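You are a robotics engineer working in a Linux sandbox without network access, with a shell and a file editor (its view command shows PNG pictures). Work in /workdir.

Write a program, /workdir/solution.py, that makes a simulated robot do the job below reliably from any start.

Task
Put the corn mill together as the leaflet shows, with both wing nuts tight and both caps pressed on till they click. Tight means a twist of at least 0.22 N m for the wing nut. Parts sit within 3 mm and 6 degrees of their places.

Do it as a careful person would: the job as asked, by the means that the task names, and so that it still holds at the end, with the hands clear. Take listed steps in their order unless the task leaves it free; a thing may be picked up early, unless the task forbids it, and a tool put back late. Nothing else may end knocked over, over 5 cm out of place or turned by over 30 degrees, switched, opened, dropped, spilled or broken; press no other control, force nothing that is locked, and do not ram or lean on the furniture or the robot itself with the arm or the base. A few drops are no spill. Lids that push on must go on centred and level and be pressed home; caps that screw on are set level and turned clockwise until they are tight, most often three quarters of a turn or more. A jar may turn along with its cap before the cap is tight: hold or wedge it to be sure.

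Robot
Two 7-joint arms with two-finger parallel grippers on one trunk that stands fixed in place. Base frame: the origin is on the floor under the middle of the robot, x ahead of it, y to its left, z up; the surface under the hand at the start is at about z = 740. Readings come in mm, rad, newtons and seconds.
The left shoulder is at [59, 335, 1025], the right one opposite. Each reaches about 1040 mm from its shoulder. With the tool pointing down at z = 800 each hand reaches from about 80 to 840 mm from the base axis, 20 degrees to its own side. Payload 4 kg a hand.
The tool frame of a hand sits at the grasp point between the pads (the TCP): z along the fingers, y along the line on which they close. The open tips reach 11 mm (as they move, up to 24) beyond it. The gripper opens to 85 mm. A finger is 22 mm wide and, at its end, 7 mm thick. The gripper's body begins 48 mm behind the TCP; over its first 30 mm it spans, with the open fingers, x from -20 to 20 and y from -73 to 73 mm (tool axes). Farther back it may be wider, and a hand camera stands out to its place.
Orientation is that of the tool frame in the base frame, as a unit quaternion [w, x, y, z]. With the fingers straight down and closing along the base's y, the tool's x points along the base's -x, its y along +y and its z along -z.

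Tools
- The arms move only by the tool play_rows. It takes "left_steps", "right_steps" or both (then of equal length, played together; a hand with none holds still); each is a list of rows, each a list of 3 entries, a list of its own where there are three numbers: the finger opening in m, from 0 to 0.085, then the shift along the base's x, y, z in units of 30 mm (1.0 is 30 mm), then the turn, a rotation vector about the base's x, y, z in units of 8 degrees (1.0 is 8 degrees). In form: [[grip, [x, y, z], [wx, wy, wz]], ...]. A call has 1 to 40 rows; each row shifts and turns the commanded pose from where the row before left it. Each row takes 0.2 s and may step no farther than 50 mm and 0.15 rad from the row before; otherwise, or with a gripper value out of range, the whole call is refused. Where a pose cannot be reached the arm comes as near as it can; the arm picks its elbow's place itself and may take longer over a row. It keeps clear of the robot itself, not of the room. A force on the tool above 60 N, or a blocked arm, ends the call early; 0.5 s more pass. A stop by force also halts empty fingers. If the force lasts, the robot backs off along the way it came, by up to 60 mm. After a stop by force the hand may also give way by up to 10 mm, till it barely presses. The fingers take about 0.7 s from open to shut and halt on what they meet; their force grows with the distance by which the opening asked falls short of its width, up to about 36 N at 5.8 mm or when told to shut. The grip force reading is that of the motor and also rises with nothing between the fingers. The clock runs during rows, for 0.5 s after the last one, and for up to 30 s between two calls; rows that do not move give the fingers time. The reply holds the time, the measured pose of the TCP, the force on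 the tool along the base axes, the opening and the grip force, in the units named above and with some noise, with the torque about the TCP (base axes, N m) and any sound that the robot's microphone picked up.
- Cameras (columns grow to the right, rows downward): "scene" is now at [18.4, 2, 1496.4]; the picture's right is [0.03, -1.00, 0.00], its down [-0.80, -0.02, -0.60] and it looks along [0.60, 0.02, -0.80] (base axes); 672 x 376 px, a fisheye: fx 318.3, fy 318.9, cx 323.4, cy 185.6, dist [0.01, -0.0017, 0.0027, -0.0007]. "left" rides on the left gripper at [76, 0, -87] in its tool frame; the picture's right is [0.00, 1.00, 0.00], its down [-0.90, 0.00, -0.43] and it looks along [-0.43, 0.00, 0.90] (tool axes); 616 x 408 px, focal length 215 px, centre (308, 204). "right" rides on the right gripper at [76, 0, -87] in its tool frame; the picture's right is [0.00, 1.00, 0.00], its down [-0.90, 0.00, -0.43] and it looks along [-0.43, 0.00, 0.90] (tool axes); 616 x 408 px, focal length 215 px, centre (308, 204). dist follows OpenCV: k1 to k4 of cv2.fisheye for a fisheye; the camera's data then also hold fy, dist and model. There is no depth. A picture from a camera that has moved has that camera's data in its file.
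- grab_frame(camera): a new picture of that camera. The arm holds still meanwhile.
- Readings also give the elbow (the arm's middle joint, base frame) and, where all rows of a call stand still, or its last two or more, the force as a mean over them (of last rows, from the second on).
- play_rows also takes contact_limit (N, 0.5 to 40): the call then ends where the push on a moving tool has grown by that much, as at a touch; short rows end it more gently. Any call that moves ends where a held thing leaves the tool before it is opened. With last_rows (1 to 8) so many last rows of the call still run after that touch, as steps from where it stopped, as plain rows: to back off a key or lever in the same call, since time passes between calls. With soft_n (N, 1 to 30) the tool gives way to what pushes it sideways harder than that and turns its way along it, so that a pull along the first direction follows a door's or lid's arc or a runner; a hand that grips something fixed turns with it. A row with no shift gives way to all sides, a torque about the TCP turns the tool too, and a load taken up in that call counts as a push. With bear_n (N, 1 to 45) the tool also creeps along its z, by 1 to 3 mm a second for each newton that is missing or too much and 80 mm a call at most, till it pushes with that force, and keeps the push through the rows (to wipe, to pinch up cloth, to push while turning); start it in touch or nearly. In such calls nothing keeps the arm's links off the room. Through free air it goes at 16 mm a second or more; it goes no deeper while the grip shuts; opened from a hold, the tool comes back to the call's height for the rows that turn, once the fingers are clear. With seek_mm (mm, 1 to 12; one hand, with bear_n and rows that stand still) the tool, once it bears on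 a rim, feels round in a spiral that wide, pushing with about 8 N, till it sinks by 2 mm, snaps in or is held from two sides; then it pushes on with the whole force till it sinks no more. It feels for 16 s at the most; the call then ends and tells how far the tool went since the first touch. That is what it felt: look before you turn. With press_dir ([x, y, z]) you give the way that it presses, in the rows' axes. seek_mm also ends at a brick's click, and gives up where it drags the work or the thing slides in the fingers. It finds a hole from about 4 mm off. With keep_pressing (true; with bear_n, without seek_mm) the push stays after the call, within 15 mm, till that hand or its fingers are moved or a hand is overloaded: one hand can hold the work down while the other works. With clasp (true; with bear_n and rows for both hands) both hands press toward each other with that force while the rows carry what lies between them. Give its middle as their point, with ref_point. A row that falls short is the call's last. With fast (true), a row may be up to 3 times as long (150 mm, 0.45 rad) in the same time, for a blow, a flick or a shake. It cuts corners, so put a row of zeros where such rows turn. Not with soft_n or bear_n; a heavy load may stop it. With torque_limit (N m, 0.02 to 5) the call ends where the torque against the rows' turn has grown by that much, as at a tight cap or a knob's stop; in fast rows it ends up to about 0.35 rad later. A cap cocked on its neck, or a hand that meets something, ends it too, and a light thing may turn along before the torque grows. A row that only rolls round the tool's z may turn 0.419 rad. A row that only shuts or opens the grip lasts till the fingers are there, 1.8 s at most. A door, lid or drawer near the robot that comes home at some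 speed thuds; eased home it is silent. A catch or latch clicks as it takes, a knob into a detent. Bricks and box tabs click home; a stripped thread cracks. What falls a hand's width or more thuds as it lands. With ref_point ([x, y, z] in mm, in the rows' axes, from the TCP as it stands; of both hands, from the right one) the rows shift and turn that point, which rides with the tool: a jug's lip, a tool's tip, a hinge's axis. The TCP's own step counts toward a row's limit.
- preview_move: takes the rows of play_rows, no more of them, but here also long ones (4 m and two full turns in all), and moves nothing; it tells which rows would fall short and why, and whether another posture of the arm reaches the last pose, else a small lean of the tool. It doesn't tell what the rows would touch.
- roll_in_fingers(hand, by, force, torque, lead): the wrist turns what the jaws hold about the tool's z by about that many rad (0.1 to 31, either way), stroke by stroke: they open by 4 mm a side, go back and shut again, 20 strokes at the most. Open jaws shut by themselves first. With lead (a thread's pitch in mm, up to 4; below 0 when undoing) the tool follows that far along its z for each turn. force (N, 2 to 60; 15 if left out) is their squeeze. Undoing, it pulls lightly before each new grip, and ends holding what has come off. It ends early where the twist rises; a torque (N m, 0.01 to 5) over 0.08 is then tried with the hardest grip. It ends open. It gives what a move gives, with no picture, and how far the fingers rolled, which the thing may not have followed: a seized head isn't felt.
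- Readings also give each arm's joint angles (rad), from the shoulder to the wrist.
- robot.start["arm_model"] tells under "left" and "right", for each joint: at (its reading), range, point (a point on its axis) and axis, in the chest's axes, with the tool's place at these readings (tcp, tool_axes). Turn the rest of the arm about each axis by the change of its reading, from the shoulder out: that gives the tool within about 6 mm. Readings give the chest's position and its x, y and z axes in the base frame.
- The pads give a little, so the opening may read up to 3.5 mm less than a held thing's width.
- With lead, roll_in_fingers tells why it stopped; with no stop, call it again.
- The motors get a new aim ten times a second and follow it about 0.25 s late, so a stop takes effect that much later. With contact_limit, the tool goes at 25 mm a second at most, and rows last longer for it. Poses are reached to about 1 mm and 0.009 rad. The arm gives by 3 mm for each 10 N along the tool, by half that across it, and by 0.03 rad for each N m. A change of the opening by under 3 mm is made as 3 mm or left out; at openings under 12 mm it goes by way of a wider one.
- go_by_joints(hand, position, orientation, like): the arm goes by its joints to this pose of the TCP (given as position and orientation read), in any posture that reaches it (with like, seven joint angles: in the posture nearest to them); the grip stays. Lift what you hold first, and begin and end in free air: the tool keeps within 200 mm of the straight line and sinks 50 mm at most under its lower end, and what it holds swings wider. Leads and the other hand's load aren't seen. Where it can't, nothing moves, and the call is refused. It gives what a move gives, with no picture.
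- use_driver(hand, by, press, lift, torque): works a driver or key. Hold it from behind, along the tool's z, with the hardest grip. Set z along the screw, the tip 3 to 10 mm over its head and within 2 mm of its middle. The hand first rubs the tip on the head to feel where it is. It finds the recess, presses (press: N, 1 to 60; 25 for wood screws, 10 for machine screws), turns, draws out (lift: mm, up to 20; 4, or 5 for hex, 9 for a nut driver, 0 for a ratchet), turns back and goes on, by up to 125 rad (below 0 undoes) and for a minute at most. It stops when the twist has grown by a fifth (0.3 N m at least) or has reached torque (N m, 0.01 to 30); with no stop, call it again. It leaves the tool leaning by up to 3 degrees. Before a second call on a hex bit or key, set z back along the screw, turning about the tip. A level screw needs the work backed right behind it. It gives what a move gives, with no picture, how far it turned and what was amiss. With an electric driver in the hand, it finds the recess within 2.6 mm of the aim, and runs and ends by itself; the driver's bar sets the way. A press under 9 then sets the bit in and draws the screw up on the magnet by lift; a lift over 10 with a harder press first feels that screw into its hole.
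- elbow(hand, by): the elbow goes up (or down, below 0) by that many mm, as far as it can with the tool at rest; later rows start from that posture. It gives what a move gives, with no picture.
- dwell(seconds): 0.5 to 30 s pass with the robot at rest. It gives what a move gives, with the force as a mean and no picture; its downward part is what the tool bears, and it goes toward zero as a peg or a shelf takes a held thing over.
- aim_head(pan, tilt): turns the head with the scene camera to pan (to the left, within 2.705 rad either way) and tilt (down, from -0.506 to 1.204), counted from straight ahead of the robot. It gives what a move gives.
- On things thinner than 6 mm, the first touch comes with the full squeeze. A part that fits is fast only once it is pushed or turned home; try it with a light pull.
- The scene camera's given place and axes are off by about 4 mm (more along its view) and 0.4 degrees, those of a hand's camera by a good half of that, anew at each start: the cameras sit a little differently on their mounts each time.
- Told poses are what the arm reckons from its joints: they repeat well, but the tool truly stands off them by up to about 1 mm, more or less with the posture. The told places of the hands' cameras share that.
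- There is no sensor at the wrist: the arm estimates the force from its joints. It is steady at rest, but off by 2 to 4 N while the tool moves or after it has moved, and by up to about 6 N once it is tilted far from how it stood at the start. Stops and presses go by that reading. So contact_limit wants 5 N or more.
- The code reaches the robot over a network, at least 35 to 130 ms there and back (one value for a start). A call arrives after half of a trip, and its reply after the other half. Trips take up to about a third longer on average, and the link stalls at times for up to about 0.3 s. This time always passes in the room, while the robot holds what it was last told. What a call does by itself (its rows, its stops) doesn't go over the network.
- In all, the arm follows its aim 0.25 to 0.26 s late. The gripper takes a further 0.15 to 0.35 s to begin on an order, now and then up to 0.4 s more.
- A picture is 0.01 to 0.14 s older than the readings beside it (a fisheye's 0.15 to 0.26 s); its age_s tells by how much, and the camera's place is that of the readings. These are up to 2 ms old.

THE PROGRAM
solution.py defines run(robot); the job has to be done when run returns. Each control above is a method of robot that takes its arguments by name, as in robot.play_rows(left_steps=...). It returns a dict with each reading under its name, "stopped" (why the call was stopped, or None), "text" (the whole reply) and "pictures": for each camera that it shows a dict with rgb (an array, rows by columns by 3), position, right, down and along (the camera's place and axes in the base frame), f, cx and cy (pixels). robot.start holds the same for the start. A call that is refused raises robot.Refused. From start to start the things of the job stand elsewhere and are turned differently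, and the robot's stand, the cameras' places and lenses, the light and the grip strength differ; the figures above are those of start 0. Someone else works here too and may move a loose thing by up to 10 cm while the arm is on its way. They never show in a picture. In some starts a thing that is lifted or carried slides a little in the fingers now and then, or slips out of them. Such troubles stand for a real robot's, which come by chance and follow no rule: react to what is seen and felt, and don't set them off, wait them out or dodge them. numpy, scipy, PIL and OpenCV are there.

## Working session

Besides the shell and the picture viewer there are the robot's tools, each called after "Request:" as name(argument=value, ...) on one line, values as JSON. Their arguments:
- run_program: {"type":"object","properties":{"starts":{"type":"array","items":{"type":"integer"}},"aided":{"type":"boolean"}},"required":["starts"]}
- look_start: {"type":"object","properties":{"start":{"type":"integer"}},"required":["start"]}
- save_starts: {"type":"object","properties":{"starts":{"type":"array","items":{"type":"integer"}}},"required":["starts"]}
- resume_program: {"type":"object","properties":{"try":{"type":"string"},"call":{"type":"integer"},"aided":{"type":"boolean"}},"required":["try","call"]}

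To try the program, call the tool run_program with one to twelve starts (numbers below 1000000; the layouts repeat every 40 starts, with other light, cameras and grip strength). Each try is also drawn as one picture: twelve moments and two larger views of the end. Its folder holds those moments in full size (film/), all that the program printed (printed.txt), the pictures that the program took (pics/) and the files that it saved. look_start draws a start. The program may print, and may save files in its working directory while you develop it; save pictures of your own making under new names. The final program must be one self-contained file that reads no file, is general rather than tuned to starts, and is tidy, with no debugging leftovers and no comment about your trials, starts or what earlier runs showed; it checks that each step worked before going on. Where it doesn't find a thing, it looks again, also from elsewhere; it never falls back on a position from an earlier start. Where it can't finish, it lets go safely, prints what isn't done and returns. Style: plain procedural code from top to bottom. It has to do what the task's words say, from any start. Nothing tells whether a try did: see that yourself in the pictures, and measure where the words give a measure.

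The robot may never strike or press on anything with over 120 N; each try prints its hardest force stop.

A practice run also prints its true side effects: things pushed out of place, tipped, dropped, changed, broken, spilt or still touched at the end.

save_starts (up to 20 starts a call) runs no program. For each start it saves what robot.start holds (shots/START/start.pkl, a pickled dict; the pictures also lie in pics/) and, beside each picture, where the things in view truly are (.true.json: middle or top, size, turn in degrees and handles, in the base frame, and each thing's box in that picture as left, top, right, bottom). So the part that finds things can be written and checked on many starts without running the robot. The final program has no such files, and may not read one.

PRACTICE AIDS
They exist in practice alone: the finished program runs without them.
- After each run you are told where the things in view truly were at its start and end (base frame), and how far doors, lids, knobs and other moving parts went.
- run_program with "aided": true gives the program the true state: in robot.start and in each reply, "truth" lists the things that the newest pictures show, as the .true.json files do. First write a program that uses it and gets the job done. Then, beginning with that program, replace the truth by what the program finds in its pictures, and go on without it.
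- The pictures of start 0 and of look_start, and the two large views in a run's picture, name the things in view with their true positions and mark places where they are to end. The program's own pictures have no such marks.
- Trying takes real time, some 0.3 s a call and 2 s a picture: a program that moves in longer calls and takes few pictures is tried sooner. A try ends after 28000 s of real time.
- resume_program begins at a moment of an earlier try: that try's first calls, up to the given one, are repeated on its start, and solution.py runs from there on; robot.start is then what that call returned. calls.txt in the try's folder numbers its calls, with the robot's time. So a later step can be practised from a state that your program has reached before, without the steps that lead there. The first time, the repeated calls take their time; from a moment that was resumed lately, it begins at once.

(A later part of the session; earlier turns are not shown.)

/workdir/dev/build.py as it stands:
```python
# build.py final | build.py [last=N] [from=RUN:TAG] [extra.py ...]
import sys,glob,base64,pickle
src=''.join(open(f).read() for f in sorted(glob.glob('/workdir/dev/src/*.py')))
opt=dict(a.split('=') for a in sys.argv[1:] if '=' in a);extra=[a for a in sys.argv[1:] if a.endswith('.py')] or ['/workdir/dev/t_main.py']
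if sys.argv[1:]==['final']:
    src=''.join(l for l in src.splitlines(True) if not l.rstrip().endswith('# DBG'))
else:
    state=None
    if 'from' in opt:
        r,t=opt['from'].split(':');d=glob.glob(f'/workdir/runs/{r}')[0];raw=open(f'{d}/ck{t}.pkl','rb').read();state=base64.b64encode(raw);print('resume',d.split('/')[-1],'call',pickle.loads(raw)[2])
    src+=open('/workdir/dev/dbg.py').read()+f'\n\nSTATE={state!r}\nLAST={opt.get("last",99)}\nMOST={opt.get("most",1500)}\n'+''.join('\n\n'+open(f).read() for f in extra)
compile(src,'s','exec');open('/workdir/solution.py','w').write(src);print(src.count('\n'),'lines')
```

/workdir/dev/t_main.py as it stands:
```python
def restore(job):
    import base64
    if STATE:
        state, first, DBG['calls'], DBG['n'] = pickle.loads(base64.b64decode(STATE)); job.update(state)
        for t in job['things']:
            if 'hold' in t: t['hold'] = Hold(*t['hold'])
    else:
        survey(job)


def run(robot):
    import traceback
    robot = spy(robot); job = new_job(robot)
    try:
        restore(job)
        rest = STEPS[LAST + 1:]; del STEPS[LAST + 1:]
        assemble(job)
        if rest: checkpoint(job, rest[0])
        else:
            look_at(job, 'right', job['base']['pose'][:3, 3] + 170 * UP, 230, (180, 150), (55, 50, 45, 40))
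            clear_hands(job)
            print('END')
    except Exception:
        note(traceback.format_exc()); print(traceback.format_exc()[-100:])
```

Request:
run_program(starts=[38,39,66,67,72,200,203,205,206,211,218,223])

```text
start 38: the program ran to its end; ended at 1304 s after 646 calls; force stops 0; side effects: none; picture: runs/051_start38/film.png
truly, at the start (base frame, mm): corn mill base middle [512.0, 15.0, 832.0], turned -89.0 degrees; masa pan middle [600.0, 387.0, 768.0], turned 7.0 degrees; furrowed bed stone middle [558.0, 217.0, 769.0], turned -43.0 degrees; bronze bush middle [390.0, 119.0, 760.0], turned -11.0 degrees; bronze bush middle [405.0, 76.0, 760.0], turned 135.0 degrees; steel spindle middle [565.0, -154.0, 822.0], turned -89.0 degrees; runner stone middle [364.0, 411.0, 769.0], turned 100.0 degrees; feed worm middle [402.0, -7.0, 765.0], turned -89.0 degrees; corn hopper middle [389.0, 203.0, 780.0], turned -89.0 degrees; spacer tube middle [566.0, -214.0, 811.0], turned -89.0 degrees; spacer tube middle [566.0, -269.0, 811.0], turned -89.0 degrees; bridge bar middle [342.0, -8.0, 762.0], turned -89.0 degrees; washer middle [345.0, -188.0, 758.0], turned -89.0 degrees; washer middle [346.0, -238.0, 758.0], turned -89.0 degrees; crank arm middle [494.0, -223.0, 788.0], turned -108.0 degrees; wooden crank grip middle [538.0, -383.0, 772.0], turned 42.0 degrees
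truly, at the end (base frame, mm): corn mill base middle [512.0, 15.0, 832.0], turned -89.0 degrees; masa pan middle [511.0, 15.0, 784.0], turned 6.0 degrees; furrowed bed stone middle [512.0, 15.0, 793.0], turned 4.0 degrees; bronze bush middle [511.0, 14.0, 896.0], turned -15.0 degrees; bronze bush middle [512.0, 15.0, 810.0], turned 121.0 degrees; steel spindle middle [511.0, 14.0, 870.0], turned -87.0 degrees; runner stone middle [512.0, 15.0, 817.0], turned -86.0 degrees; feed worm middle [511.0, 14.0, 852.0], turned -51.0 degrees; corn hopper middle [511.0, 15.0, 852.0], turned -92.0 degrees; spacer tube middle [511.0, 113.0, 827.0], turned -103.0 degrees; spacer tube middle [513.0, -83.0, 827.0], turned -89.0 degrees; bridge bar middle [512.0, 14.0, 893.0], turned -90.0 degrees; crank arm middle [512.0, -5.0, 947.0], turned -88.0 degrees; wooden crank grip middle [514.0, -76.0, 952.0], turned 37.0 degrees; wing nut middle [513.0, -83.0, 909.0], turned -139.0 degrees; wing nut middle [511.0, 113.0, 909.0], turned -65.0 degrees
END

start 39: the program ran to its end; ended at 1338 s after 665 calls; force stops 0; side effects: none; picture: runs/051_start39/film.png
truly, at the start (base frame, mm): corn mill base middle [606.0, 148.0, 832.0], turned -92.0 degrees; masa pan middle [598.0, 548.0, 768.0], turned -81.0 degrees; furrowed bed stone middle [571.0, 367.0, 769.0], turned -125.0 degrees; bronze bush middle [465.0, 225.0, 760.0], turned -85.0 degrees; bronze bush middle [483.0, 173.0, 760.0], turned -53.0 degrees; steel spindle middle [647.0, -15.0, 822.0], turned -85.0 degrees; runner stone middle [415.0, 528.0, 769.0], turned 61.0 degrees; feed worm middle [474.0, 120.0, 765.0], turned -85.0 degrees; corn hopper middle [412.0, 337.0, 780.0], turned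 -14.0 degrees; spacer tube middle [652.0, -74.0, 811.0], turned -85.0 degrees; spacer tube middle [657.0, -129.0, 811.0], turned -85.0 degrees; bridge bar middle [414.0, 115.0, 762.0], turned -85.0 degrees; washer middle [431.0, -64.0, 758.0], turned -85.0 degrees; washer middle [435.0, -114.0, 758.0], turned -85.0 degrees; crank arm middle [496.0, -42.0, 788.0], turned 92.0 degrees; wooden crank grip middle [610.0, -171.0, 772.0], turned -73.0 degrees
truly, at the end (base frame, mm): corn mill base middle [606.0, 148.0, 832.0], turned -92.0 degrees; masa pan middle [607.0, 148.0, 784.0], turned -83.0 degrees; furrowed bed stone middle [606.0, 148.0, 793.0], turned -89.0 degrees; bronze bush middle [606.0, 149.0, 810.0], turned -79.0 degrees; bronze bush middle [606.0, 148.0, 896.0], turned -47.0 degrees; runner stone middle [606.0, 149.0, 817.0], turned 177.0 degrees; feed worm middle [606.0, 149.0, 852.0], turned -78.0 degrees; corn hopper middle [606.0, 149.0, 852.0], turned -8.0 degrees; spacer tube middle [610.0, 247.0, 827.0], turned -77.0 degrees; spacer tube middle [603.0, 51.0, 827.0], turned -92.0 degrees; bridge bar middle [606.0, 149.0, 893.0], turned -92.0 degrees; crank arm middle [604.0, 131.0, 947.0], turned -93.0 degrees; wooden crank grip middle [600.0, 58.0, 953.0], turned -82.0 degrees; wing nut middle [603.0, 50.0, 909.0], turned -123.0 degrees; wing nut middle [610.0, 246.0, 909.0], turned 171.0 degrees; black spindle cap middle [606.0, 148.0, 941.0], turned -6.0 degrees
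END

start 66: the program ran to its end; ended at 1514 s after 762 calls; force stops 0; side effects: none; picture: runs/051_start66/film.png
truly, at the start (base frame, mm): corn mill base middle [550.0, 153.0, 832.0], turned -94.0 degrees; masa pan middle [606.0, 545.0, 768.0], turned 25.0 degrees; furrowed bed stone middle [613.0, 359.0, 769.0], turned -173.0 degrees; bronze bush middle [446.0, 245.0, 760.0], turned -94.0 degrees; bronze bush middle [443.0, 195.0, 760.0], turned -94.0 degrees; steel spindle middle [589.0, -20.0, 822.0], turned -94.0 degrees; runner stone middle [414.0, 540.0, 769.0], turned -101.0 degrees; feed worm middle [439.0, 140.0, 765.0], turned -94.0 degrees; corn hopper middle [414.0, 367.0, 780.0], turned 174.0 degrees; spacer tube middle [585.0, -80.0, 811.0], turned -94.0 degrees; spacer tube middle [582.0, -134.0, 811.0], turned -94.0 degrees; bridge bar middle [379.0, 144.0, 762.0], turned -94.0 degrees; washer middle [368.0, -35.0, 758.0], turned -94.0 degrees; washer middle [364.0, -85.0, 758.0], turned -94.0 degrees; crank arm middle [488.0, -61.0, 788.0], turned 87.0 degrees; wooden crank grip middle [531.0, -138.0, 772.0], turned -30.0 degrees
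truly, at the end (base frame, mm): corn mill base middle [550.0, 153.0, 832.0], turned -94.0 degrees; masa pan middle [551.0, 153.0, 784.0], turned 23.0 degrees; furrowed bed stone middle [550.0, 153.0, 793.0], turned 173.0 degrees; bronze bush middle [550.0, 153.0, 896.0], turned -63.0 degrees; runner stone middle [550.0, 154.0, 817.0], turned -3.0 degrees; feed worm middle [550.0, 154.0, 852.0], turned -93.0 degrees; corn hopper middle [550.0, 154.0, 852.0], turned 177.0 degrees; spacer tube middle [556.0, 251.0, 827.0], turned -107.0 degrees; spacer tube middle [544.0, 56.0, 827.0], turned -92.0 degrees; bridge bar middle [551.0, 154.0, 893.0], turned -93.0 degrees; crank arm middle [549.0, 136.0, 948.0], turned -93.0 degrees; wooden crank grip middle [545.0, 64.0, 954.0], turned -31.0 degrees; wing nut middle [544.0, 55.0, 909.0], turned 17.0 degrees; wing nut middle [557.0, 251.0, 909.0], turned 49.0 degrees; black spindle cap middle [550.0, 154.0, 941.0], turned 177.0 degrees; blue grip cap middle [545.0, 64.0, 984.0], turned 109.0 degrees
END

start 67: the program ran to its end; ended at 1515 s after 717 calls; force stops 0; side effects: none; picture: runs/051_start67/film.png
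truly, at the start (base frame, mm): corn mill base middle [526.0, 81.0, 832.0], turned -93.0 degrees; masa pan middle [602.0, 447.0, 768.0], turned 27.0 degrees; furrowed bed stone middle [573.0, 276.0, 769.0], turned -93.0 degrees; bronze bush middle [430.0, 258.0, 760.0], turned -150.0 degrees; bronze bush middle [433.0, 88.0, 760.0], turned 67.0 degrees; steel spindle middle [568.0, -91.0, 822.0], turned -93.0 degrees; runner stone middle [384.0, 442.0, 769.0], turned -9.0 degrees; feed worm middle [427.0, 211.0, 765.0], turned 72.0 degrees; corn hopper middle [337.0, 268.0, 780.0], turned 1.0 degrees; spacer tube middle [565.0, -151.0, 811.0], turned -93.0 degrees; spacer tube middle [562.0, -206.0, 811.0], turned -93.0 degrees; bridge bar middle [355.0, 69.0, 762.0], turned -93.0 degrees; washer middle [347.0, -111.0, 758.0], turned -93.0 degrees; washer middle [344.0, -161.0, 758.0], turned -93.0 degrees; crank arm middle [480.0, -335.0, 788.0], turned 173.0 degrees; wooden crank grip middle [596.0, -329.0, 772.0], turned 91.0 degrees
truly, at the end (base frame, mm): corn mill base middle [526.0, 81.0, 832.0], turned -93.0 degrees; masa pan middle [527.0, 81.0, 784.0], turned 24.0 degrees; furrowed bed stone middle [526.0, 81.0, 793.0], turned -90.0 degrees; bronze bush middle [526.0, 82.0, 896.0], turned -152.0 degrees; steel spindle middle [526.0, 82.0, 870.0], turned -92.0 degrees; runner stone middle [526.0, 82.0, 817.0], turned -92.0 degrees; feed worm middle [526.0, 82.0, 852.0], turned 73.0 degrees; corn hopper middle [526.0, 82.0, 852.0], turned -15.0 degrees; spacer tube middle [531.0, 180.0, 827.0], turned -90.0 degrees; spacer tube middle [521.0, -17.0, 827.0], turned -91.0 degrees; bridge bar middle [526.0, 82.0, 893.0], turned -93.0 degrees; crank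 arm middle [525.0, 64.0, 948.0], turned -92.0 degrees; wooden crank grip middle [522.0, -7.0, 954.0], turned 94.0 degrees; wing nut middle [521.0, -17.0, 909.0], turned 133.0 degrees; wing nut middle [531.0, 179.0, 909.0], turned -105.0 degrees; black spindle cap middle [525.0, 82.0, 940.0], turned 85.0 degrees
END

start 72: the program ran to its end; ended at 1578 s after 777 calls; force stops 0; side effects: none; picture: runs/051_start72/film.png
truly, at the start (base frame, mm): corn mill base middle [465.0, 128.0, 832.0], turned -86.0 degrees; masa pan middle [525.0, 513.0, 768.0], turned 172.0 degrees; furrowed bed stone middle [489.0, 328.0, 769.0], turned -86.0 degrees; bronze bush middle [349.0, 206.0, 760.0], turned -86.0 degrees; bronze bush middle [353.0, 156.0, 760.0], turned -86.0 degrees; steel spindle middle [527.0, -38.0, 822.0], turned -86.0 degrees; runner stone middle [344.0, 512.0, 769.0], turned 69.0 degrees; feed worm middle [357.0, 101.0, 765.0], turned -86.0 degrees; corn hopper middle [332.0, 310.0, 780.0], turned -86.0 degrees; spacer tube middle [531.0, -98.0, 811.0], turned -86.0 degrees; spacer tube middle [535.0, -152.0, 811.0], turned -86.0 degrees; bridge bar middle [297.0, 97.0, 762.0], turned -86.0 degrees; washer middle [309.0, -83.0, 758.0], turned -86.0 degrees; washer middle [313.0, -133.0, 758.0], turned -86.0 degrees; crank arm middle [453.0, -126.0, 788.0], turned -86.0 degrees; wooden crank grip middle [625.0, -265.0, 752.0], turned -86.0 degrees
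truly, at the end (base frame, mm): corn mill base middle [465.0, 128.0, 832.0], turned -86.0 degrees; masa pan middle [466.0, 129.0, 784.0], turned 112.0 degrees; furrowed bed stone middle [465.0, 128.0, 793.0], turned -83.0 degrees; runner stone middle [464.0, 129.0, 817.0], turned 98.0 degrees; feed worm middle [465.0, 129.0, 852.0], turned -39.0 degrees; corn hopper middle [464.0, 129.0, 852.0], turned -88.0 degrees; spacer tube middle [458.0, 226.0, 827.0], turned -72.0 degrees; spacer tube middle [471.0, 30.0, 827.0], turned -87.0 degrees; bridge bar middle [465.0, 129.0, 893.0], turned -86.0 degrees; crank arm middle [467.0, 111.0, 948.0], turned -84.0 degrees; wooden crank grip middle [474.0, 40.0, 954.0], turned 65.0 degrees; wing nut middle [471.0, 31.0, 909.0], turned -37.0 degrees; black spindle cap middle [465.0, 129.0, 940.0], turned -115.0 degrees
END

start 200: the program ran to its end; ended at 1562 s after 714 calls; force stops 0; side effects: none; picture: runs/051_start200/film.png
truly, at the start (base frame, mm): corn mill base middle [671.0, 63.0, 832.0], turned -86.0 degrees; masa pan middle [670.0, 478.0, 768.0], turned 22.0 degrees; furrowed bed stone middle [695.0, 262.0, 769.0], turned -86.0 degrees; bronze bush middle [577.0, 116.0, 760.0], turned 92.0 degrees; bronze bush middle [574.0, 76.0, 760.0], turned 81.0 degrees; steel spindle middle [733.0, -103.0, 822.0], turned -86.0 degrees; runner stone middle [502.0, 435.0, 769.0], turned 15.0 degrees; feed worm middle [561.0, 176.0, 765.0], turned -114.0 degrees; corn hopper middle [480.0, 277.0, 780.0], turned -142.0 degrees; spacer tube middle [737.0, -163.0, 811.0], turned -86.0 degrees; spacer tube middle [740.0, -218.0, 811.0], turned -86.0 degrees; bridge bar middle [503.0, 31.0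, 762.0], turned -86.0 degrees; washer middle [515.0, -148.0, 758.0], turned -86.0 degrees; washer middle [518.0, -198.0, 758.0], turned -86.0 degrees; crank arm middle [658.0, -192.0, 788.0], turned -86.0 degrees; wooden crank grip middle [736.0, -309.0, 772.0], turned 32.0 degrees
truly, at the end (base frame, mm): corn mill base middle [671.0, 63.0, 832.0], turned -86.0 degrees; masa pan middle [671.0, 62.0, 784.0], turned 26.0 degrees; furrowed bed stone middle [671.0, 63.0, 793.0], turned -83.0 degrees; bronze bush middle [670.0, 62.0, 896.0], turned 115.0 degrees; bronze bush middle [671.0, 63.0, 810.0], turned 168.0 degrees; runner stone middle [670.0, 63.0, 817.0], turned 98.0 degrees; feed worm middle [671.0, 63.0, 852.0], turned -179.0 degrees; corn hopper middle [671.0, 63.0, 852.0], turned 168.0 degrees; spacer tube middle [678.0, -35.0, 827.0], turned -87.0 degrees; spacer tube middle [664.0, 160.0, 827.0], turned -132.0 degrees; bridge bar middle [670.0, 62.0, 893.0], turned -86.0 degrees; crank arm middle [672.0, 44.0, 947.0], turned -83.0 degrees; wooden crank grip middle [680.0, -27.0, 953.0], turned 38.0 degrees; wing nut middle [664.0, 161.0, 909.0], turned 30.0 degrees; wing nut middle [678.0, -35.0, 909.0], turned 12.0 degrees; black spindle cap middle [670.0, 62.0, 941.0], turned -144.0 degrees
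END

start 203: the program ran to its end; ended at 1654 s after 783 calls; force stops 0; side effects: none; picture: runs/051_start203/film.png
truly, at the start (base frame, mm): corn mill base middle [642.0, 62.0, 832.0], turned -89.0 degrees; masa pan middle [718.0, 418.0, 768.0], turned 76.0 degrees; furrowed bed stone middle [677.0, 260.0, 769.0], turned -89.0 degrees; bronze bush middle [541.0, 155.0, 760.0], turned -40.0 degrees; bronze bush middle [532.0, 95.0, 760.0], turned -89.0 degrees; steel spindle middle [695.0, -107.0, 822.0], turned -89.0 degrees; runner stone middle [459.0, 429.0, 769.0], turned 77.0 degrees; feed worm middle [533.0, 40.0, 765.0], turned -89.0 degrees; corn hopper middle [481.0, 284.0, 780.0], turned -94.0 degrees; spacer tube middle [696.0, -167.0, 811.0], turned -89.0 degrees; spacer tube middle [697.0, -222.0, 811.0], turned -89.0 degrees; bridge bar middle [473.0, 39.0, 762.0], turned -89.0 degrees; washer middle [476.0, -141.0, 758.0], turned -89.0 degrees; washer middle [476.0, -191.0, 758.0], turned -89.0 degrees; crank arm middle [616.0, -191.0, 788.0], turned -89.0 degrees; wooden crank grip middle [563.0, -307.0, 772.0], turned 81.0 degrees
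truly, at the end (base frame, mm): corn mill base middle [642.0, 62.0, 832.0], turned -89.0 degrees; masa pan middle [642.0, 61.0, 784.0], turned 73.0 degrees; furrowed bed stone middle [643.0, 62.0, 793.0], turned -86.0 degrees; bronze bush middle [643.0, 61.0, 896.0], turned -74.0 degrees; runner stone middle [642.0, 62.0, 817.0], turned -179.0 degrees; feed worm middle [642.0, 62.0, 852.0], turned -74.0 degrees; corn hopper middle [643.0, 62.0, 852.0], turned -157.0 degrees; spacer tube middle [641.0, 160.0, 827.0], turned -103.0 degrees; spacer tube middle [644.0, -36.0, 827.0], turned -88.0 degrees; bridge bar middle [643.0, 61.0, 893.0], turned -89.0 degrees; crank arm middle [643.0, 44.0, 948.0], turned -88.0 degrees; wooden crank grip middle [646.0, -28.0, 954.0], turned 23.0 degrees; wing nut middle [644.0, -36.0, 909.0], turned -102.0 degrees; wing nut middle [641.0, 160.0, 909.0], turned -151.0 degrees; black spindle cap middle [643.0, 62.0, 941.0], turned 136.0 degrees; blue grip cap middle [646.0, -28.0, 985.0], turned -82.0 degrees
Trying again: the wing nut slipped out of the fingers.
END

start 205: the program ran to its end; ended at 1519 s after 703 calls; force stops 0; side effects: none; picture: runs/051_start205/film.png
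truly, at the start (base frame, mm): corn mill base middle [584.0, 99.0, 832.0], turned -90.0 degrees; masa pan middle [602.0, 503.0, 768.0], turned 44.0 degrees; furrowed bed stone middle [633.0, 287.0, 769.0], turned -9.0 degrees; bronze bush middle [477.0, 204.0, 760.0], turned -139.0 degrees; bronze bush middle [474.0, 134.0, 760.0], turned -90.0 degrees; steel spindle middle [634.0, -71.0, 822.0], turned -90.0 degrees; runner stone middle [411.0, 454.0, 769.0], turned 127.0 degrees; feed worm middle [474.0, 79.0, 765.0], turned -90.0 degrees; corn hopper middle [464.0, 289.0, 780.0], turned -90.0 degrees; spacer tube middle [634.0, -131.0, 811.0], turned -90.0 degrees; spacer tube middle [634.0, -186.0, 811.0], turned -90.0 degrees; bridge bar middle [414.0, 79.0, 762.0], turned -90.0 degrees; washer middle [414.0, -101.0, 758.0], turned -90.0 degrees; washer middle [414.0, -151.0, 758.0], turned -90.0 degrees; crank arm middle [493.0, -319.0, 788.0], turned -4.0 degrees; wooden crank grip middle [528.0, -269.0, 772.0], turned -107.0 degrees
truly, at the end (base frame, mm): corn mill base middle [584.0, 99.0, 832.0], turned -90.0 degrees; masa pan middle [585.0, 99.0, 784.0], turned 48.0 degrees; furrowed bed stone middle [584.0, 99.0, 793.0], turned 3.0 degrees; bronze bush middle [583.0, 98.0, 896.0], turned -75.0 degrees; runner stone middle [583.0, 98.0, 817.0], turned -87.0 degrees; feed worm middle [583.0, 98.0, 852.0], turned -72.0 degrees; corn hopper middle [583.0, 99.0, 852.0], turned -82.0 degrees; spacer tube middle [585.0, 197.0, 827.0], turned -90.0 degrees; spacer tube middle [584.0, 1.0, 827.0], turned -90.0 degrees; bridge bar middle [584.0, 99.0, 893.0], turned -90.0 degrees; crank arm middle [584.0, 80.0, 947.0], turned -88.0 degrees; wooden crank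 grip middle [587.0, 8.0, 953.0], turned -46.0 degrees; wing nut middle [584.0, 197.0, 909.0], turned 166.0 degrees; wing nut middle [584.0, 1.0, 909.0], turned -117.0 degrees; black spindle cap middle [583.0, 97.0, 941.0], turned -41.0 degrees
END

start 206: the program ran to its end; ended at 1636 s after 798 calls; force stops 0; side effects: none; picture: runs/051_start206/film.png
truly, at the start (base frame, mm): corn mill base middle [496.0, 91.0, 832.0], turned -88.0 degrees; masa pan middle [493.0, 460.0, 768.0], turned 173.0 degrees; furrowed bed stone middle [554.0, 294.0, 769.0], turned 81.0 degrees; bronze bush middle [389.0, 54.0, 761.0], turned -177.0 degrees; bronze bush middle [452.0, 242.0, 760.0], turned 25.0 degrees; steel spindle middle [553.0, -76.0, 822.0], turned -88.0 degrees; runner stone middle [284.0, 399.0, 769.0], turned 179.0 degrees; feed worm middle [411.0, 260.0, 765.0], turned 88.0 degrees; corn hopper middle [293.0, 249.0, 780.0], turned 100.0 degrees; spacer tube middle [555.0, -136.0, 811.0], turned -88.0 degrees; spacer tube middle [558.0, -191.0, 811.0], turned -88.0 degrees; bridge bar middle [327.0, 64.0, 762.0], turned -88.0 degrees; washer middle [334.0, -116.0, 758.0], turned -88.0 degrees; washer middle [336.0, -166.0, 758.0], turned -88.0 degrees; crank arm middle [476.0, -163.0, 788.0], turned -88.0 degrees; wooden crank grip middle [402.0, -227.0, 772.0], turned 56.0 degrees
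truly, at the end (base frame, mm): corn mill base middle [496.0, 91.0, 832.0], turned -88.0 degrees; masa pan middle [496.0, 91.0, 784.0], turned 155.0 degrees; furrowed bed stone middle [495.0, 92.0, 793.0], turned 94.0 degrees; bronze bush middle [496.0, 91.0, 896.0], turned 6.0 degrees; runner stone middle [496.0, 92.0, 817.0], turned 4.0 degrees; feed worm middle [495.0, 92.0, 852.0], turned 122.0 degrees; corn hopper middle [496.0, 92.0, 852.0], turned 96.0 degrees; spacer tube middle [491.0, 190.0, 827.0], turned -100.0 degrees; spacer tube middle [499.0, -6.0, 827.0], turned -90.0 degrees; bridge bar middle [496.0, 92.0, 893.0], turned -88.0 degrees; crank arm middle [497.0, 74.0, 948.0], turned -85.0 degrees; wooden crank grip middle [503.0, 3.0, 954.0], turned 74.0 degrees; wing nut middle [500.0, -6.0, 909.0], turned -64.0 degrees; wing nut middle [492.0, 189.0, 909.0], turned 81.0 degrees; black spindle cap middle [495.0, 92.0, 940.0], turned -122.0 degrees; blue grip cap middle [503.0, 2.0, 985.0], turned 39.0 degrees
Trying again: the blue cap does not click.
END

start 211: the program ran to its end; ended at 1332 s after 642 calls; force stops 0; side effects: none; picture: runs/051_start211/film.png
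truly, at the start (base frame, mm): corn mill base middle [556.0, 190.0, 832.0], turned -84.0 degrees; masa pan middle [569.0, 604.0, 768.0], turned -136.0 degrees; furrowed bed stone middle [573.0, 390.0, 769.0], turned -84.0 degrees; bronze bush middle [437.0, 263.0, 760.0], turned -84.0 degrees; bronze bush middle [443.0, 213.0, 760.0], turned -84.0 degrees; steel spindle middle [623.0, 26.0, 822.0], turned -84.0 degrees; runner stone middle [329.0, 587.0, 769.0], turned -3.0 degrees; feed worm middle [449.0, 158.0, 765.0], turned -84.0 degrees; corn hopper middle [332.0, 338.0, 780.0], turned -3.0 degrees; spacer tube middle [630.0, -34.0, 811.0], turned -84.0 degrees; spacer tube middle [635.0, -88.0, 811.0], turned -84.0 degrees; bridge bar middle [389.0, 152.0, 762.0], turned -84.0 degrees; washer middle [408.0, -27.0, 758.0], turned -84.0 degrees; washer middle [413.0, -77.0, 758.0], turned -84.0 degrees; crank arm middle [553.0, -65.0, 788.0], turned -84.0 degrees; wooden crank grip middle [511.0, -147.0, 772.0], turned -36.0 degrees
truly, at the end (base frame, mm): corn mill base middle [556.0, 190.0, 832.0], turned -84.0 degrees; masa pan middle [557.0, 190.0, 784.0], turned -135.0 degrees; furrowed bed stone middle [556.0, 190.0, 793.0], turned -81.0 degrees; bronze bush middle [557.0, 190.0, 896.0], turned -68.0 degrees; runner stone middle [557.0, 190.0, 817.0], turned -174.0 degrees; feed worm middle [557.0, 189.0, 853.0], turned -81.0 degrees; corn hopper middle [557.0, 189.0, 852.0], turned -20.0 degrees; spacer tube middle [546.0, 288.0, 827.0], turned -98.0 degrees; spacer tube middle [566.0, 92.0, 827.0], turned -83.0 degrees; bridge bar middle [556.0, 190.0, 893.0], turned -84.0 degrees; crank arm middle [559.0, 171.0, 947.0], turned -82.0 degrees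; wooden crank grip middle [569.0, 99.0, 953.0], turned -35.0 degrees; wing nut middle [546.0, 287.0, 909.0], turned 27.0 degrees; wing nut middle [566.0, 92.0, 909.0], turned 58.0 degrees; black spindle cap middle [557.0, 189.0, 941.0], turned 98.0 degrees; blue grip cap middle [569.0, 99.0, 983.0], turned -137.0 degrees
END

start 218: the program ran to its end; ended at 1419 s after 687 calls; force stops 0; side effects: none; picture: runs/051_start218/film.png
truly, at the start (base frame, mm): corn mill base middle [579.0, 61.0, 832.0], turned -87.0 degrees; masa pan middle [620.0, 465.0, 768.0], turned 64.0 degrees; furrowed bed stone middle [607.0, 259.0, 769.0], turned -87.0 degrees; bronze bush middle [465.0, 140.0, 760.0], turned -87.0 degrees; bronze bush middle [529.0, 233.0, 760.0], turned -9.0 degrees; steel spindle middle [637.0, -107.0, 822.0], turned -87.0 degrees; runner stone middle [407.0, 418.0, 769.0], turned 100.0 degrees; feed worm middle [489.0, 43.0, 765.0], turned -87.0 degrees; corn hopper middle [385.0, 250.0, 780.0], turned 85.0 degrees; spacer tube middle [640.0, -167.0, 811.0], turned -87.0 degrees; spacer tube middle [642.0, -222.0, 811.0], turned -87.0 degrees; bridge bar middle [410.0, 33.0, 762.0], turned -87.0 degrees; washer middle [418.0, -147.0, 758.0], turned -87.0 degrees; washer middle [421.0, -197.0, 758.0], turned -87.0 degrees; crank arm middle [567.0, -177.0, 788.0], turned -113.0 degrees; wooden crank grip middle [687.0, -292.0, 772.0], turned -114.0 degrees
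truly, at the end (base frame, mm): corn mill base middle [579.0, 61.0, 832.0], turned -87.0 degrees; masa pan middle [580.0, 62.0, 784.0], turned 67.0 degrees; furrowed bed stone middle [579.0, 61.0, 793.0], turned -84.0 degrees; bronze bush middle [579.0, 61.0, 896.0], turned -72.0 degrees; bronze bush middle [579.0, 62.0, 810.0], turned -25.0 degrees; runner stone middle [579.0, 62.0, 817.0], turned 2.0 degrees; feed worm middle [579.0, 62.0, 852.0], turned -132.0 degrees; corn hopper middle [580.0, 62.0, 852.0], turned 41.0 degrees; spacer tube middle [583.0, -37.0, 827.0], turned -85.0 degrees; spacer tube middle [574.0, 158.0, 827.0], turned -134.0 degrees; bridge bar middle [578.0, 62.0, 893.0], turned 93.0 degrees; crank arm middle [579.0, 43.0, 947.0], turned -88.0 degrees; wooden crank grip middle [582.0, -28.0, 953.0], turned -117.0 degrees; wing nut middle [574.0, 159.0, 909.0], turned 148.0 degrees; wing nut middle [583.0, -37.0, 909.0], turned -60.0 degrees; black spindle cap middle [579.0, 61.0, 941.0], turned -84.0 degrees
END

start 223: the program ran to its end; ended at 1429 s after 707 calls; force stops 0; side effects: none; picture: runs/051_start223/film.png
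truly, at the start (base frame, mm): corn mill base middle [503.0, 199.0, 832.0], turned -86.0 degrees; masa pan middle [559.0, 602.0, 768.0], turned 24.0 degrees; furrowed bed stone middle [526.0, 398.0, 769.0], turned -86.0 degrees; bronze bush middle [387.0, 275.0, 760.0], turned -86.0 degrees; bronze bush middle [391.0, 226.0, 760.0], turned -86.0 degrees; steel spindle middle [566.0, 33.0, 822.0], turned -86.0 degrees; runner stone middle [318.0, 583.0, 769.0], turned 105.0 degrees; feed worm middle [418.0, 157.0, 765.0], turned 12.0 degrees; corn hopper middle [331.0, 378.0, 780.0], turned -116.0 degrees; spacer tube middle [570.0, -27.0, 811.0], turned -86.0 degrees; spacer tube middle [574.0, -81.0, 811.0], turned -86.0 degrees; bridge bar middle [335.0, 166.0, 762.0], turned -86.0 degrees; washer middle [348.0, -13.0, 758.0], turned -86.0 degrees; washer middle [352.0, -63.0, 758.0], turned -86.0 degrees; crank arm middle [492.0, -56.0, 788.0], turned -86.0 degrees; wooden crank grip middle [665.0, -181.0, 752.0], turned 95.0 degrees
truly, at the end (base frame, mm): corn mill base middle [503.0, 199.0, 832.0], turned -86.0 degrees; masa pan middle [503.0, 200.0, 784.0], turned -32.0 degrees; furrowed bed stone middle [503.0, 199.0, 793.0], turned -82.0 degrees; bronze bush middle [502.0, 199.0, 896.0], turned -55.0 degrees; bronze bush middle [503.0, 199.0, 810.0], turned -75.0 degrees; runner stone middle [503.0, 200.0, 817.0], turned 94.0 degrees; feed worm middle [503.0, 200.0, 852.0], turned 23.0 degrees; corn hopper middle [503.0, 200.0, 852.0], turned -120.0 degrees; spacer tube middle [496.0, 297.0, 827.0], turned -71.0 degrees; spacer tube middle [510.0, 101.0, 827.0], turned -87.0 degrees; bridge bar middle [502.0, 199.0, 893.0], turned -86.0 degrees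; crank arm middle [504.0, 182.0, 948.0], turned -86.0 degrees; wooden crank grip middle [509.0, 110.0, 953.0], turned -175.0 degrees; wing nut middle [496.0, 297.0, 909.0], turned 32.0 degrees; wing nut middle [510.0, 101.0, 909.0], turned -91.0 degrees; black spindle cap middle [503.0, 199.0, 941.0], turned -24.0 degrees
END
```

```bash
cd /workdir/dev && python3 build.py final && cp ../solution.py /tmp/final.py && python3 lint.py; wc -l ../solution.py; grep -n -i "DBG\|debug\|trial\|start [0-9]\|truth\|open(\|imwrite\|pickle\|run 0" ../solution.py | head -40
```

```text
2717 lines
[]
lose_load UNDEFINED {'Trouble'}
look_round UNDEFINED {'Trouble'}
find_base UNDEFINED {'Trouble'}
look_over UNDEFINED {'Trouble'}
seek_again UNDEFINED {'Trouble'}
set_down UNDEFINED {'Trouble'}
rearrange UNDEFINED {'Trouble'}
easiest_spin UNDEFINED {'Trouble'}
bring_over UNDEFINED {'Trouble'}
slide_on UNDEFINED {'Trouble'}
leave_on_seat UNDEFINED {'Trouble'}
easiest_slant UNDEFINED {'Trouble'}
screw_down UNDEFINED {'Trouble'}
screw_down long 34
press_on UNDEFINED {'Trouble'}
snap_on UNDEFINED {'Trouble'}
level_crank UNDEFINED {'Trouble'}
fetch UNDEFINED {'Trouble'}
assemble UNDEFINED {'Trouble'}
clear_hands UNDEFINED {'Trouble'}
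run UNDEFINED {'Trouble'}
[] ['s\n\ndef pose(x=0.0, y=0.0, z=0.0, yaw=0.0, pitch=0.0):', 's\n\ndef rod(radius, z0, z1, x=0.0, top=None):', 'e\ndef body_points(kind):', 's\n\ndef packed(image):', 'd\n\ndef things_of(job, kind):']
['        trial = turned(frame, turn * UP, middle_of(kind, frame))', '        edges = [visible_edges(view, kind, trial, others) for view in views]', '        scores = sum(edge_scores(view, shown, trial, shifts, blur) for view, shown in zip(views, edges))', '            best = (scores.max(), shifted(trial, shifts[scores.argmax()]))', '    costs = [min(strain(arm, trial), 50) + trial[2, 3] / 30', "             + max(0, 25 - clearance(cloud, trial, gap, job['loads'][hand])) ** 2 / 5 for trial in tools]", '    trials = [best_lean(views, shifted(frame, -slide * UP), tip, others, line) for slide in range(20, 28, 2)]', "    return max(trials, key=lambda trial: match(views, 'spindle', trial, others))", "            print(f'Trying again: {trouble}.')", "        print(f'The hands are not clear: {trouble}.')", "        print('The mill is together, both wing nuts are tight and both caps have clicked.')", '        print(f"Stopped: {trouble}. Not done: {\', \'.join(step.kind for step in STEPS[job[\'done\']:])}.")']
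2717 ../solution.py
500:        trial = turned(frame, turn * UP, middle_of(kind, frame))
501:        edges = [visible_edges(view, kind, trial, others) for view in views]
503:        scores = sum(edge_scores(view, shown, trial, shifts, blur) for view, shown in zip(views, edges))
506:            best = (scores.max(), shifted(trial, shifts[scores.argmax()]))
1746:    costs = [min(strain(arm, trial), 50) + trial[2, 3] / 30
1747:             + max(0, 25 - clearance(cloud, trial, gap, job['loads'][hand])) ** 2 / 5 for trial in tools]
2186:    trials = [best_lean(views, shifted(frame, -slide * UP), tip, others, line) for slide in range(20, 28, 2)]
2187:    return max(trials, key=lambda trial: match(views, 'spindle', trial, others))
```

```bash
cd /workdir && sed -n 1,110p solution.py; grep -c '#' solution.py; ls /workdir /workdir/runs 2>/dev/null | tail -30
```

```text
"""Puts the corn mill together in the leaflet's order.

Every part has a small solid model. The models' edges are fitted to the pictures
of the hand cameras to find a part, to see how it sits in the fingers and to see
that it is home. Lengths are mm, angles degrees, poses 4 x 4 matrices.
"""
import collections
import functools
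import itertools
import re

import cv2
import numpy as np
from scipy.spatial.transform import Rotation

cv2.setNumThreads(1)

TABLE, MAT = 740.0, 750.0
UP = np.array([0.0, 0.0, 1.0])


# ---------------------------------------------------------------- poses

def pose(x=0.0, y=0.0, z=0.0, yaw=0.0, pitch=0.0):
    c, s = np.cos(np.radians(yaw)), np.sin(np.radians(yaw))
    cp, sp = np.cos(np.radians(pitch)), np.sin(np.radians(pitch))
    return np.array([[c * cp, -s, c * sp, x], [s * cp, c, s * sp, y],
                     [-sp, 0, cp, z], [0, 0, 0, 1.0]])


def inverse(frame):
    return np.linalg.inv(frame)


def apply(frame, points):
    return np.asarray(points) @ frame[:3, :3].T + frame[:3, 3]


def shifted(frame, by):
    return pose(*by) @ frame


def turned(frame, rotation_vector, about):
    turn = np.eye(4)
    turn[:3, :3] = cv2.Rodrigues(np.radians(rotation_vector).astype(float))[0]
    turn[:3, 3] = about - turn[:3, :3] @ about
    return turn @ frame


def turn_between(a, b):
    return Rotation.from_matrix(b[:3, :3] @ a[:3, :3].T).as_rotvec(degrees=True)


def yaw_of(frame):
    return np.degrees(np.arctan2(-frame[0, 1], frame[1, 1]))


def heading_of(frame):
    """Like yaw_of, for a part that may be rolled about its x."""
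    return np.degrees(np.arctan2(frame[1, 0], frame[0, 0]))


def roll_of(frame):
    return np.degrees(np.arctan2(frame[2, 1], frame[2, 2]))


def is_lying(frame):
    return frame[2, 2] < 0.8


def wrap(angle, period=360.0):
    return (angle + period / 2) % period - period / 2


def length(vectors):
    return np.sqrt(np.einsum('...i,...i', vectors, vectors))


def unit(vectors):
    return vectors / (length(vectors)[..., None] + 1e-9)


# ---------------------------------------------------------------- solid models

def rod(radius, z0, z1, x=0.0, top=None):
    return {'x': x, 'r': (radius, top or radius), 'z': (z0, z1)}


def slab(corners, z0, z1, top=None):
    corners = np.array([corners, top or corners], float)
    normals = unit(np.roll(corners[0], -1, 0) - corners[0]) @ [[0, -1], [1, 0]]
    return {'corners': corners, 'normals': normals, 'offsets': (normals * corners).sum(2).T, 'z': (z0, z1)}


def oblong(long, wide, x=0.0, y=0.0):
    a, b = long / 2, wide / 2
    return [(x + a, y - b), (x + a, y + b), (x - a, y + b), (x - a, y - b)]


def block(long, wide, z0, z1, x=0.0, y=0.0):
    return slab(oblong(long, wide, x, y), z0, z1)


def wing(side):
    root, belly, tip = (oblong(long, 3.8, side * x) for long, x in ((4, 6.5), (10.4, 13.6), (6, 13.9)))
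    return [slab(root, 2.2, 14.9, belly), slab(belly, 14.9, 19.8, tip)]


def hole(shape):
    return dict(shape, hole=True)
34
048_start168
048_start169
048_start171
048_start172
048_start181
049_start26
049_start27
049_start28
049_start29
049_start30
049_start31
049_start32
049_start33
049_start34
049_start35
049_start36
049_start37
050_start26
051_start200
051_start203
051_start205
051_start206
051_start211
051_start218
051_start223
051_start38
051_start39
051_start66
051_start67
051_start72
```

```bash
cd /workdir && sed -n '/^def fetch/,$p' solution.py; grep -n "print(" solution.py
```

```text
def fetch(job, step):
    """Picks up a loose part for the step; tells which and with which hand, or with None if it has fallen home."""
    loose = [thing for thing in things_of(job, step.kind) if not thing['fitted']]
    for _ in range(14):
        for thing in loose:
            thing['seat'] = seat_pose(job, step, step.seat)
            unseen = all(other['pose'] is None for other in loose)
            if thing['pose'] is None and (unseen or thing['last place'] is not None):
                seek_again(job, thing)
            if has_fallen_home(thing):
                return thing, None
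        plans = [(*plan_fitting(job, thing, step), thing) for thing in loose if thing['pose'] is not None]
        _, grasp, thing = cheapest([plan for plan in plans if plan[2]['last place'] is not None] or plans)
        if grasp is None:
            rearrange(job, thing)
        elif pick(job, thing, grasp):
            return thing, grasp.hand
    raise Trouble(f'the {step.kind} could not be picked up')


def put_back(job, hand):
    """Sets the held part down: a small one in the open, else where it was taken from."""
    thing = job['loads'][hand]
    kind, goals = thing['kind'], [thing['taken from']]
    if kind in SMALL and not is_lying(goals[0]):
        goals = [pose(*spot, yaw) for spot in free_spots(job, kind) for yaw in range(0, 360, 30)] or goals
    costs = [seat_cost(job, hand, thing['hold'], goal @ inverse(thing['held']), goal, 40,
                       surroundings(job, thing, goal[:3, 3], MAT + 1)) for goal in goals]
    set_down(job, hand, goals[np.argmin(costs)] if min(costs) < np.inf else thing['taken from'])


def empty_hands(job):
    for hand in SIDES:
        if job['loads'][hand]:
            put_back(job, hand)


def place_part(job, step):
    """Brings the step's part to its seat."""
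    if step.kind == 'pan':
        clear_round_mill(job)
    elif step.kind == CAPS[0]:
        job['sounds'] = []
    elif step.on == 'crank':
        find_crank(job)
    elif on_loose_spindle(job, step):
        find_lean(job)
    thing, hand = fetch(job, step)
    if hand:
        slide_on(job, hand, step)
        leave_on_seat(job, hand, step)
    else:
        count_as_fitted(job, step, thing)
    job['placed'].append(thing)


def check_last_part(job):
    """After a mishap in fastening a part, sees whether it is still on its seat."""
    thing = job['placed'][-1]
    kind, scene = thing['kind'], scene_of(job, thing)
    views = views_of(job, middle_of(kind, thing['pose']), 180)
    bare = [without_known(view, scene) for view in views]
    if views and fit_on_guide(views, bare, kind, shifted(thing['pose'], -8 * UP), scene[2:])[0] < FAIR - 0.1:
        lose_sight(job['placed'].pop())


def do_step(job):
    """Does the next step, or what is left of it."""
    step = STEPS[job['done']]
    empty_hands(job)
    if len(job['placed']) > job['done'] and step.kind != 'crank':
        check_last_part(job)
    if len(job['placed']) == job['done']:
        place_part(job, step)
    if step.kind == 'wing nut':
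        screw_down(job, job['placed'][-1])
    elif step.kind in CAPS:
        snap_on(job, job['placed'][-1])
    if step.kind in ('crank', 'blue cap'):
        swing_crank(job)
    if step.kind == 'blue cap':
        level_crank(job)
    job['done'] += 1


def assemble(job):
    """Goes through the steps, with new tries after a mishap."""
    mishaps = collections.Counter()
    while job['done'] < len(STEPS):
        try:
            do_step(job)
        except Trouble as trouble:
            mishaps[job['done']] += 1
            if mishaps[job['done']] > MOST_MISHAPS:
                raise
            print(f'Trying again: {trouble}.')


def clear_hands(job):
    """Sets down what is still held and takes both hands away from the work."""
    try:
        empty_hands(job)
        for hand in SIDES:
            if job['arms'][hand]['rest'] is not None:
                park(job, hand)
    except (Trouble, job['robot'].Refused) as trouble:
        print(f'The hands are not clear: {trouble}.')


def run(robot):
    job = new_job(robot)
    try:
        survey(job)
        assemble(job)
        print('The mill is together, both wing nuts are tight and both caps have clicked.')
    except (Trouble, robot.Refused) as trouble:
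        print(f"Stopped: {trouble}. Not done: {', '.join(step.kind for step in STEPS[job['done']:])}.")
    clear_hands(job)
2695:            print(f'Trying again: {trouble}.')
2706:        print(f'The hands are not clear: {trouble}.')
2714:        print('The mill is together, both wing nuts are tight and both caps have clicked.')
2716:        print(f"Stopped: {trouble}. Not done: {', '.join(step.kind for step in STEPS[job['done']:])}.")
```

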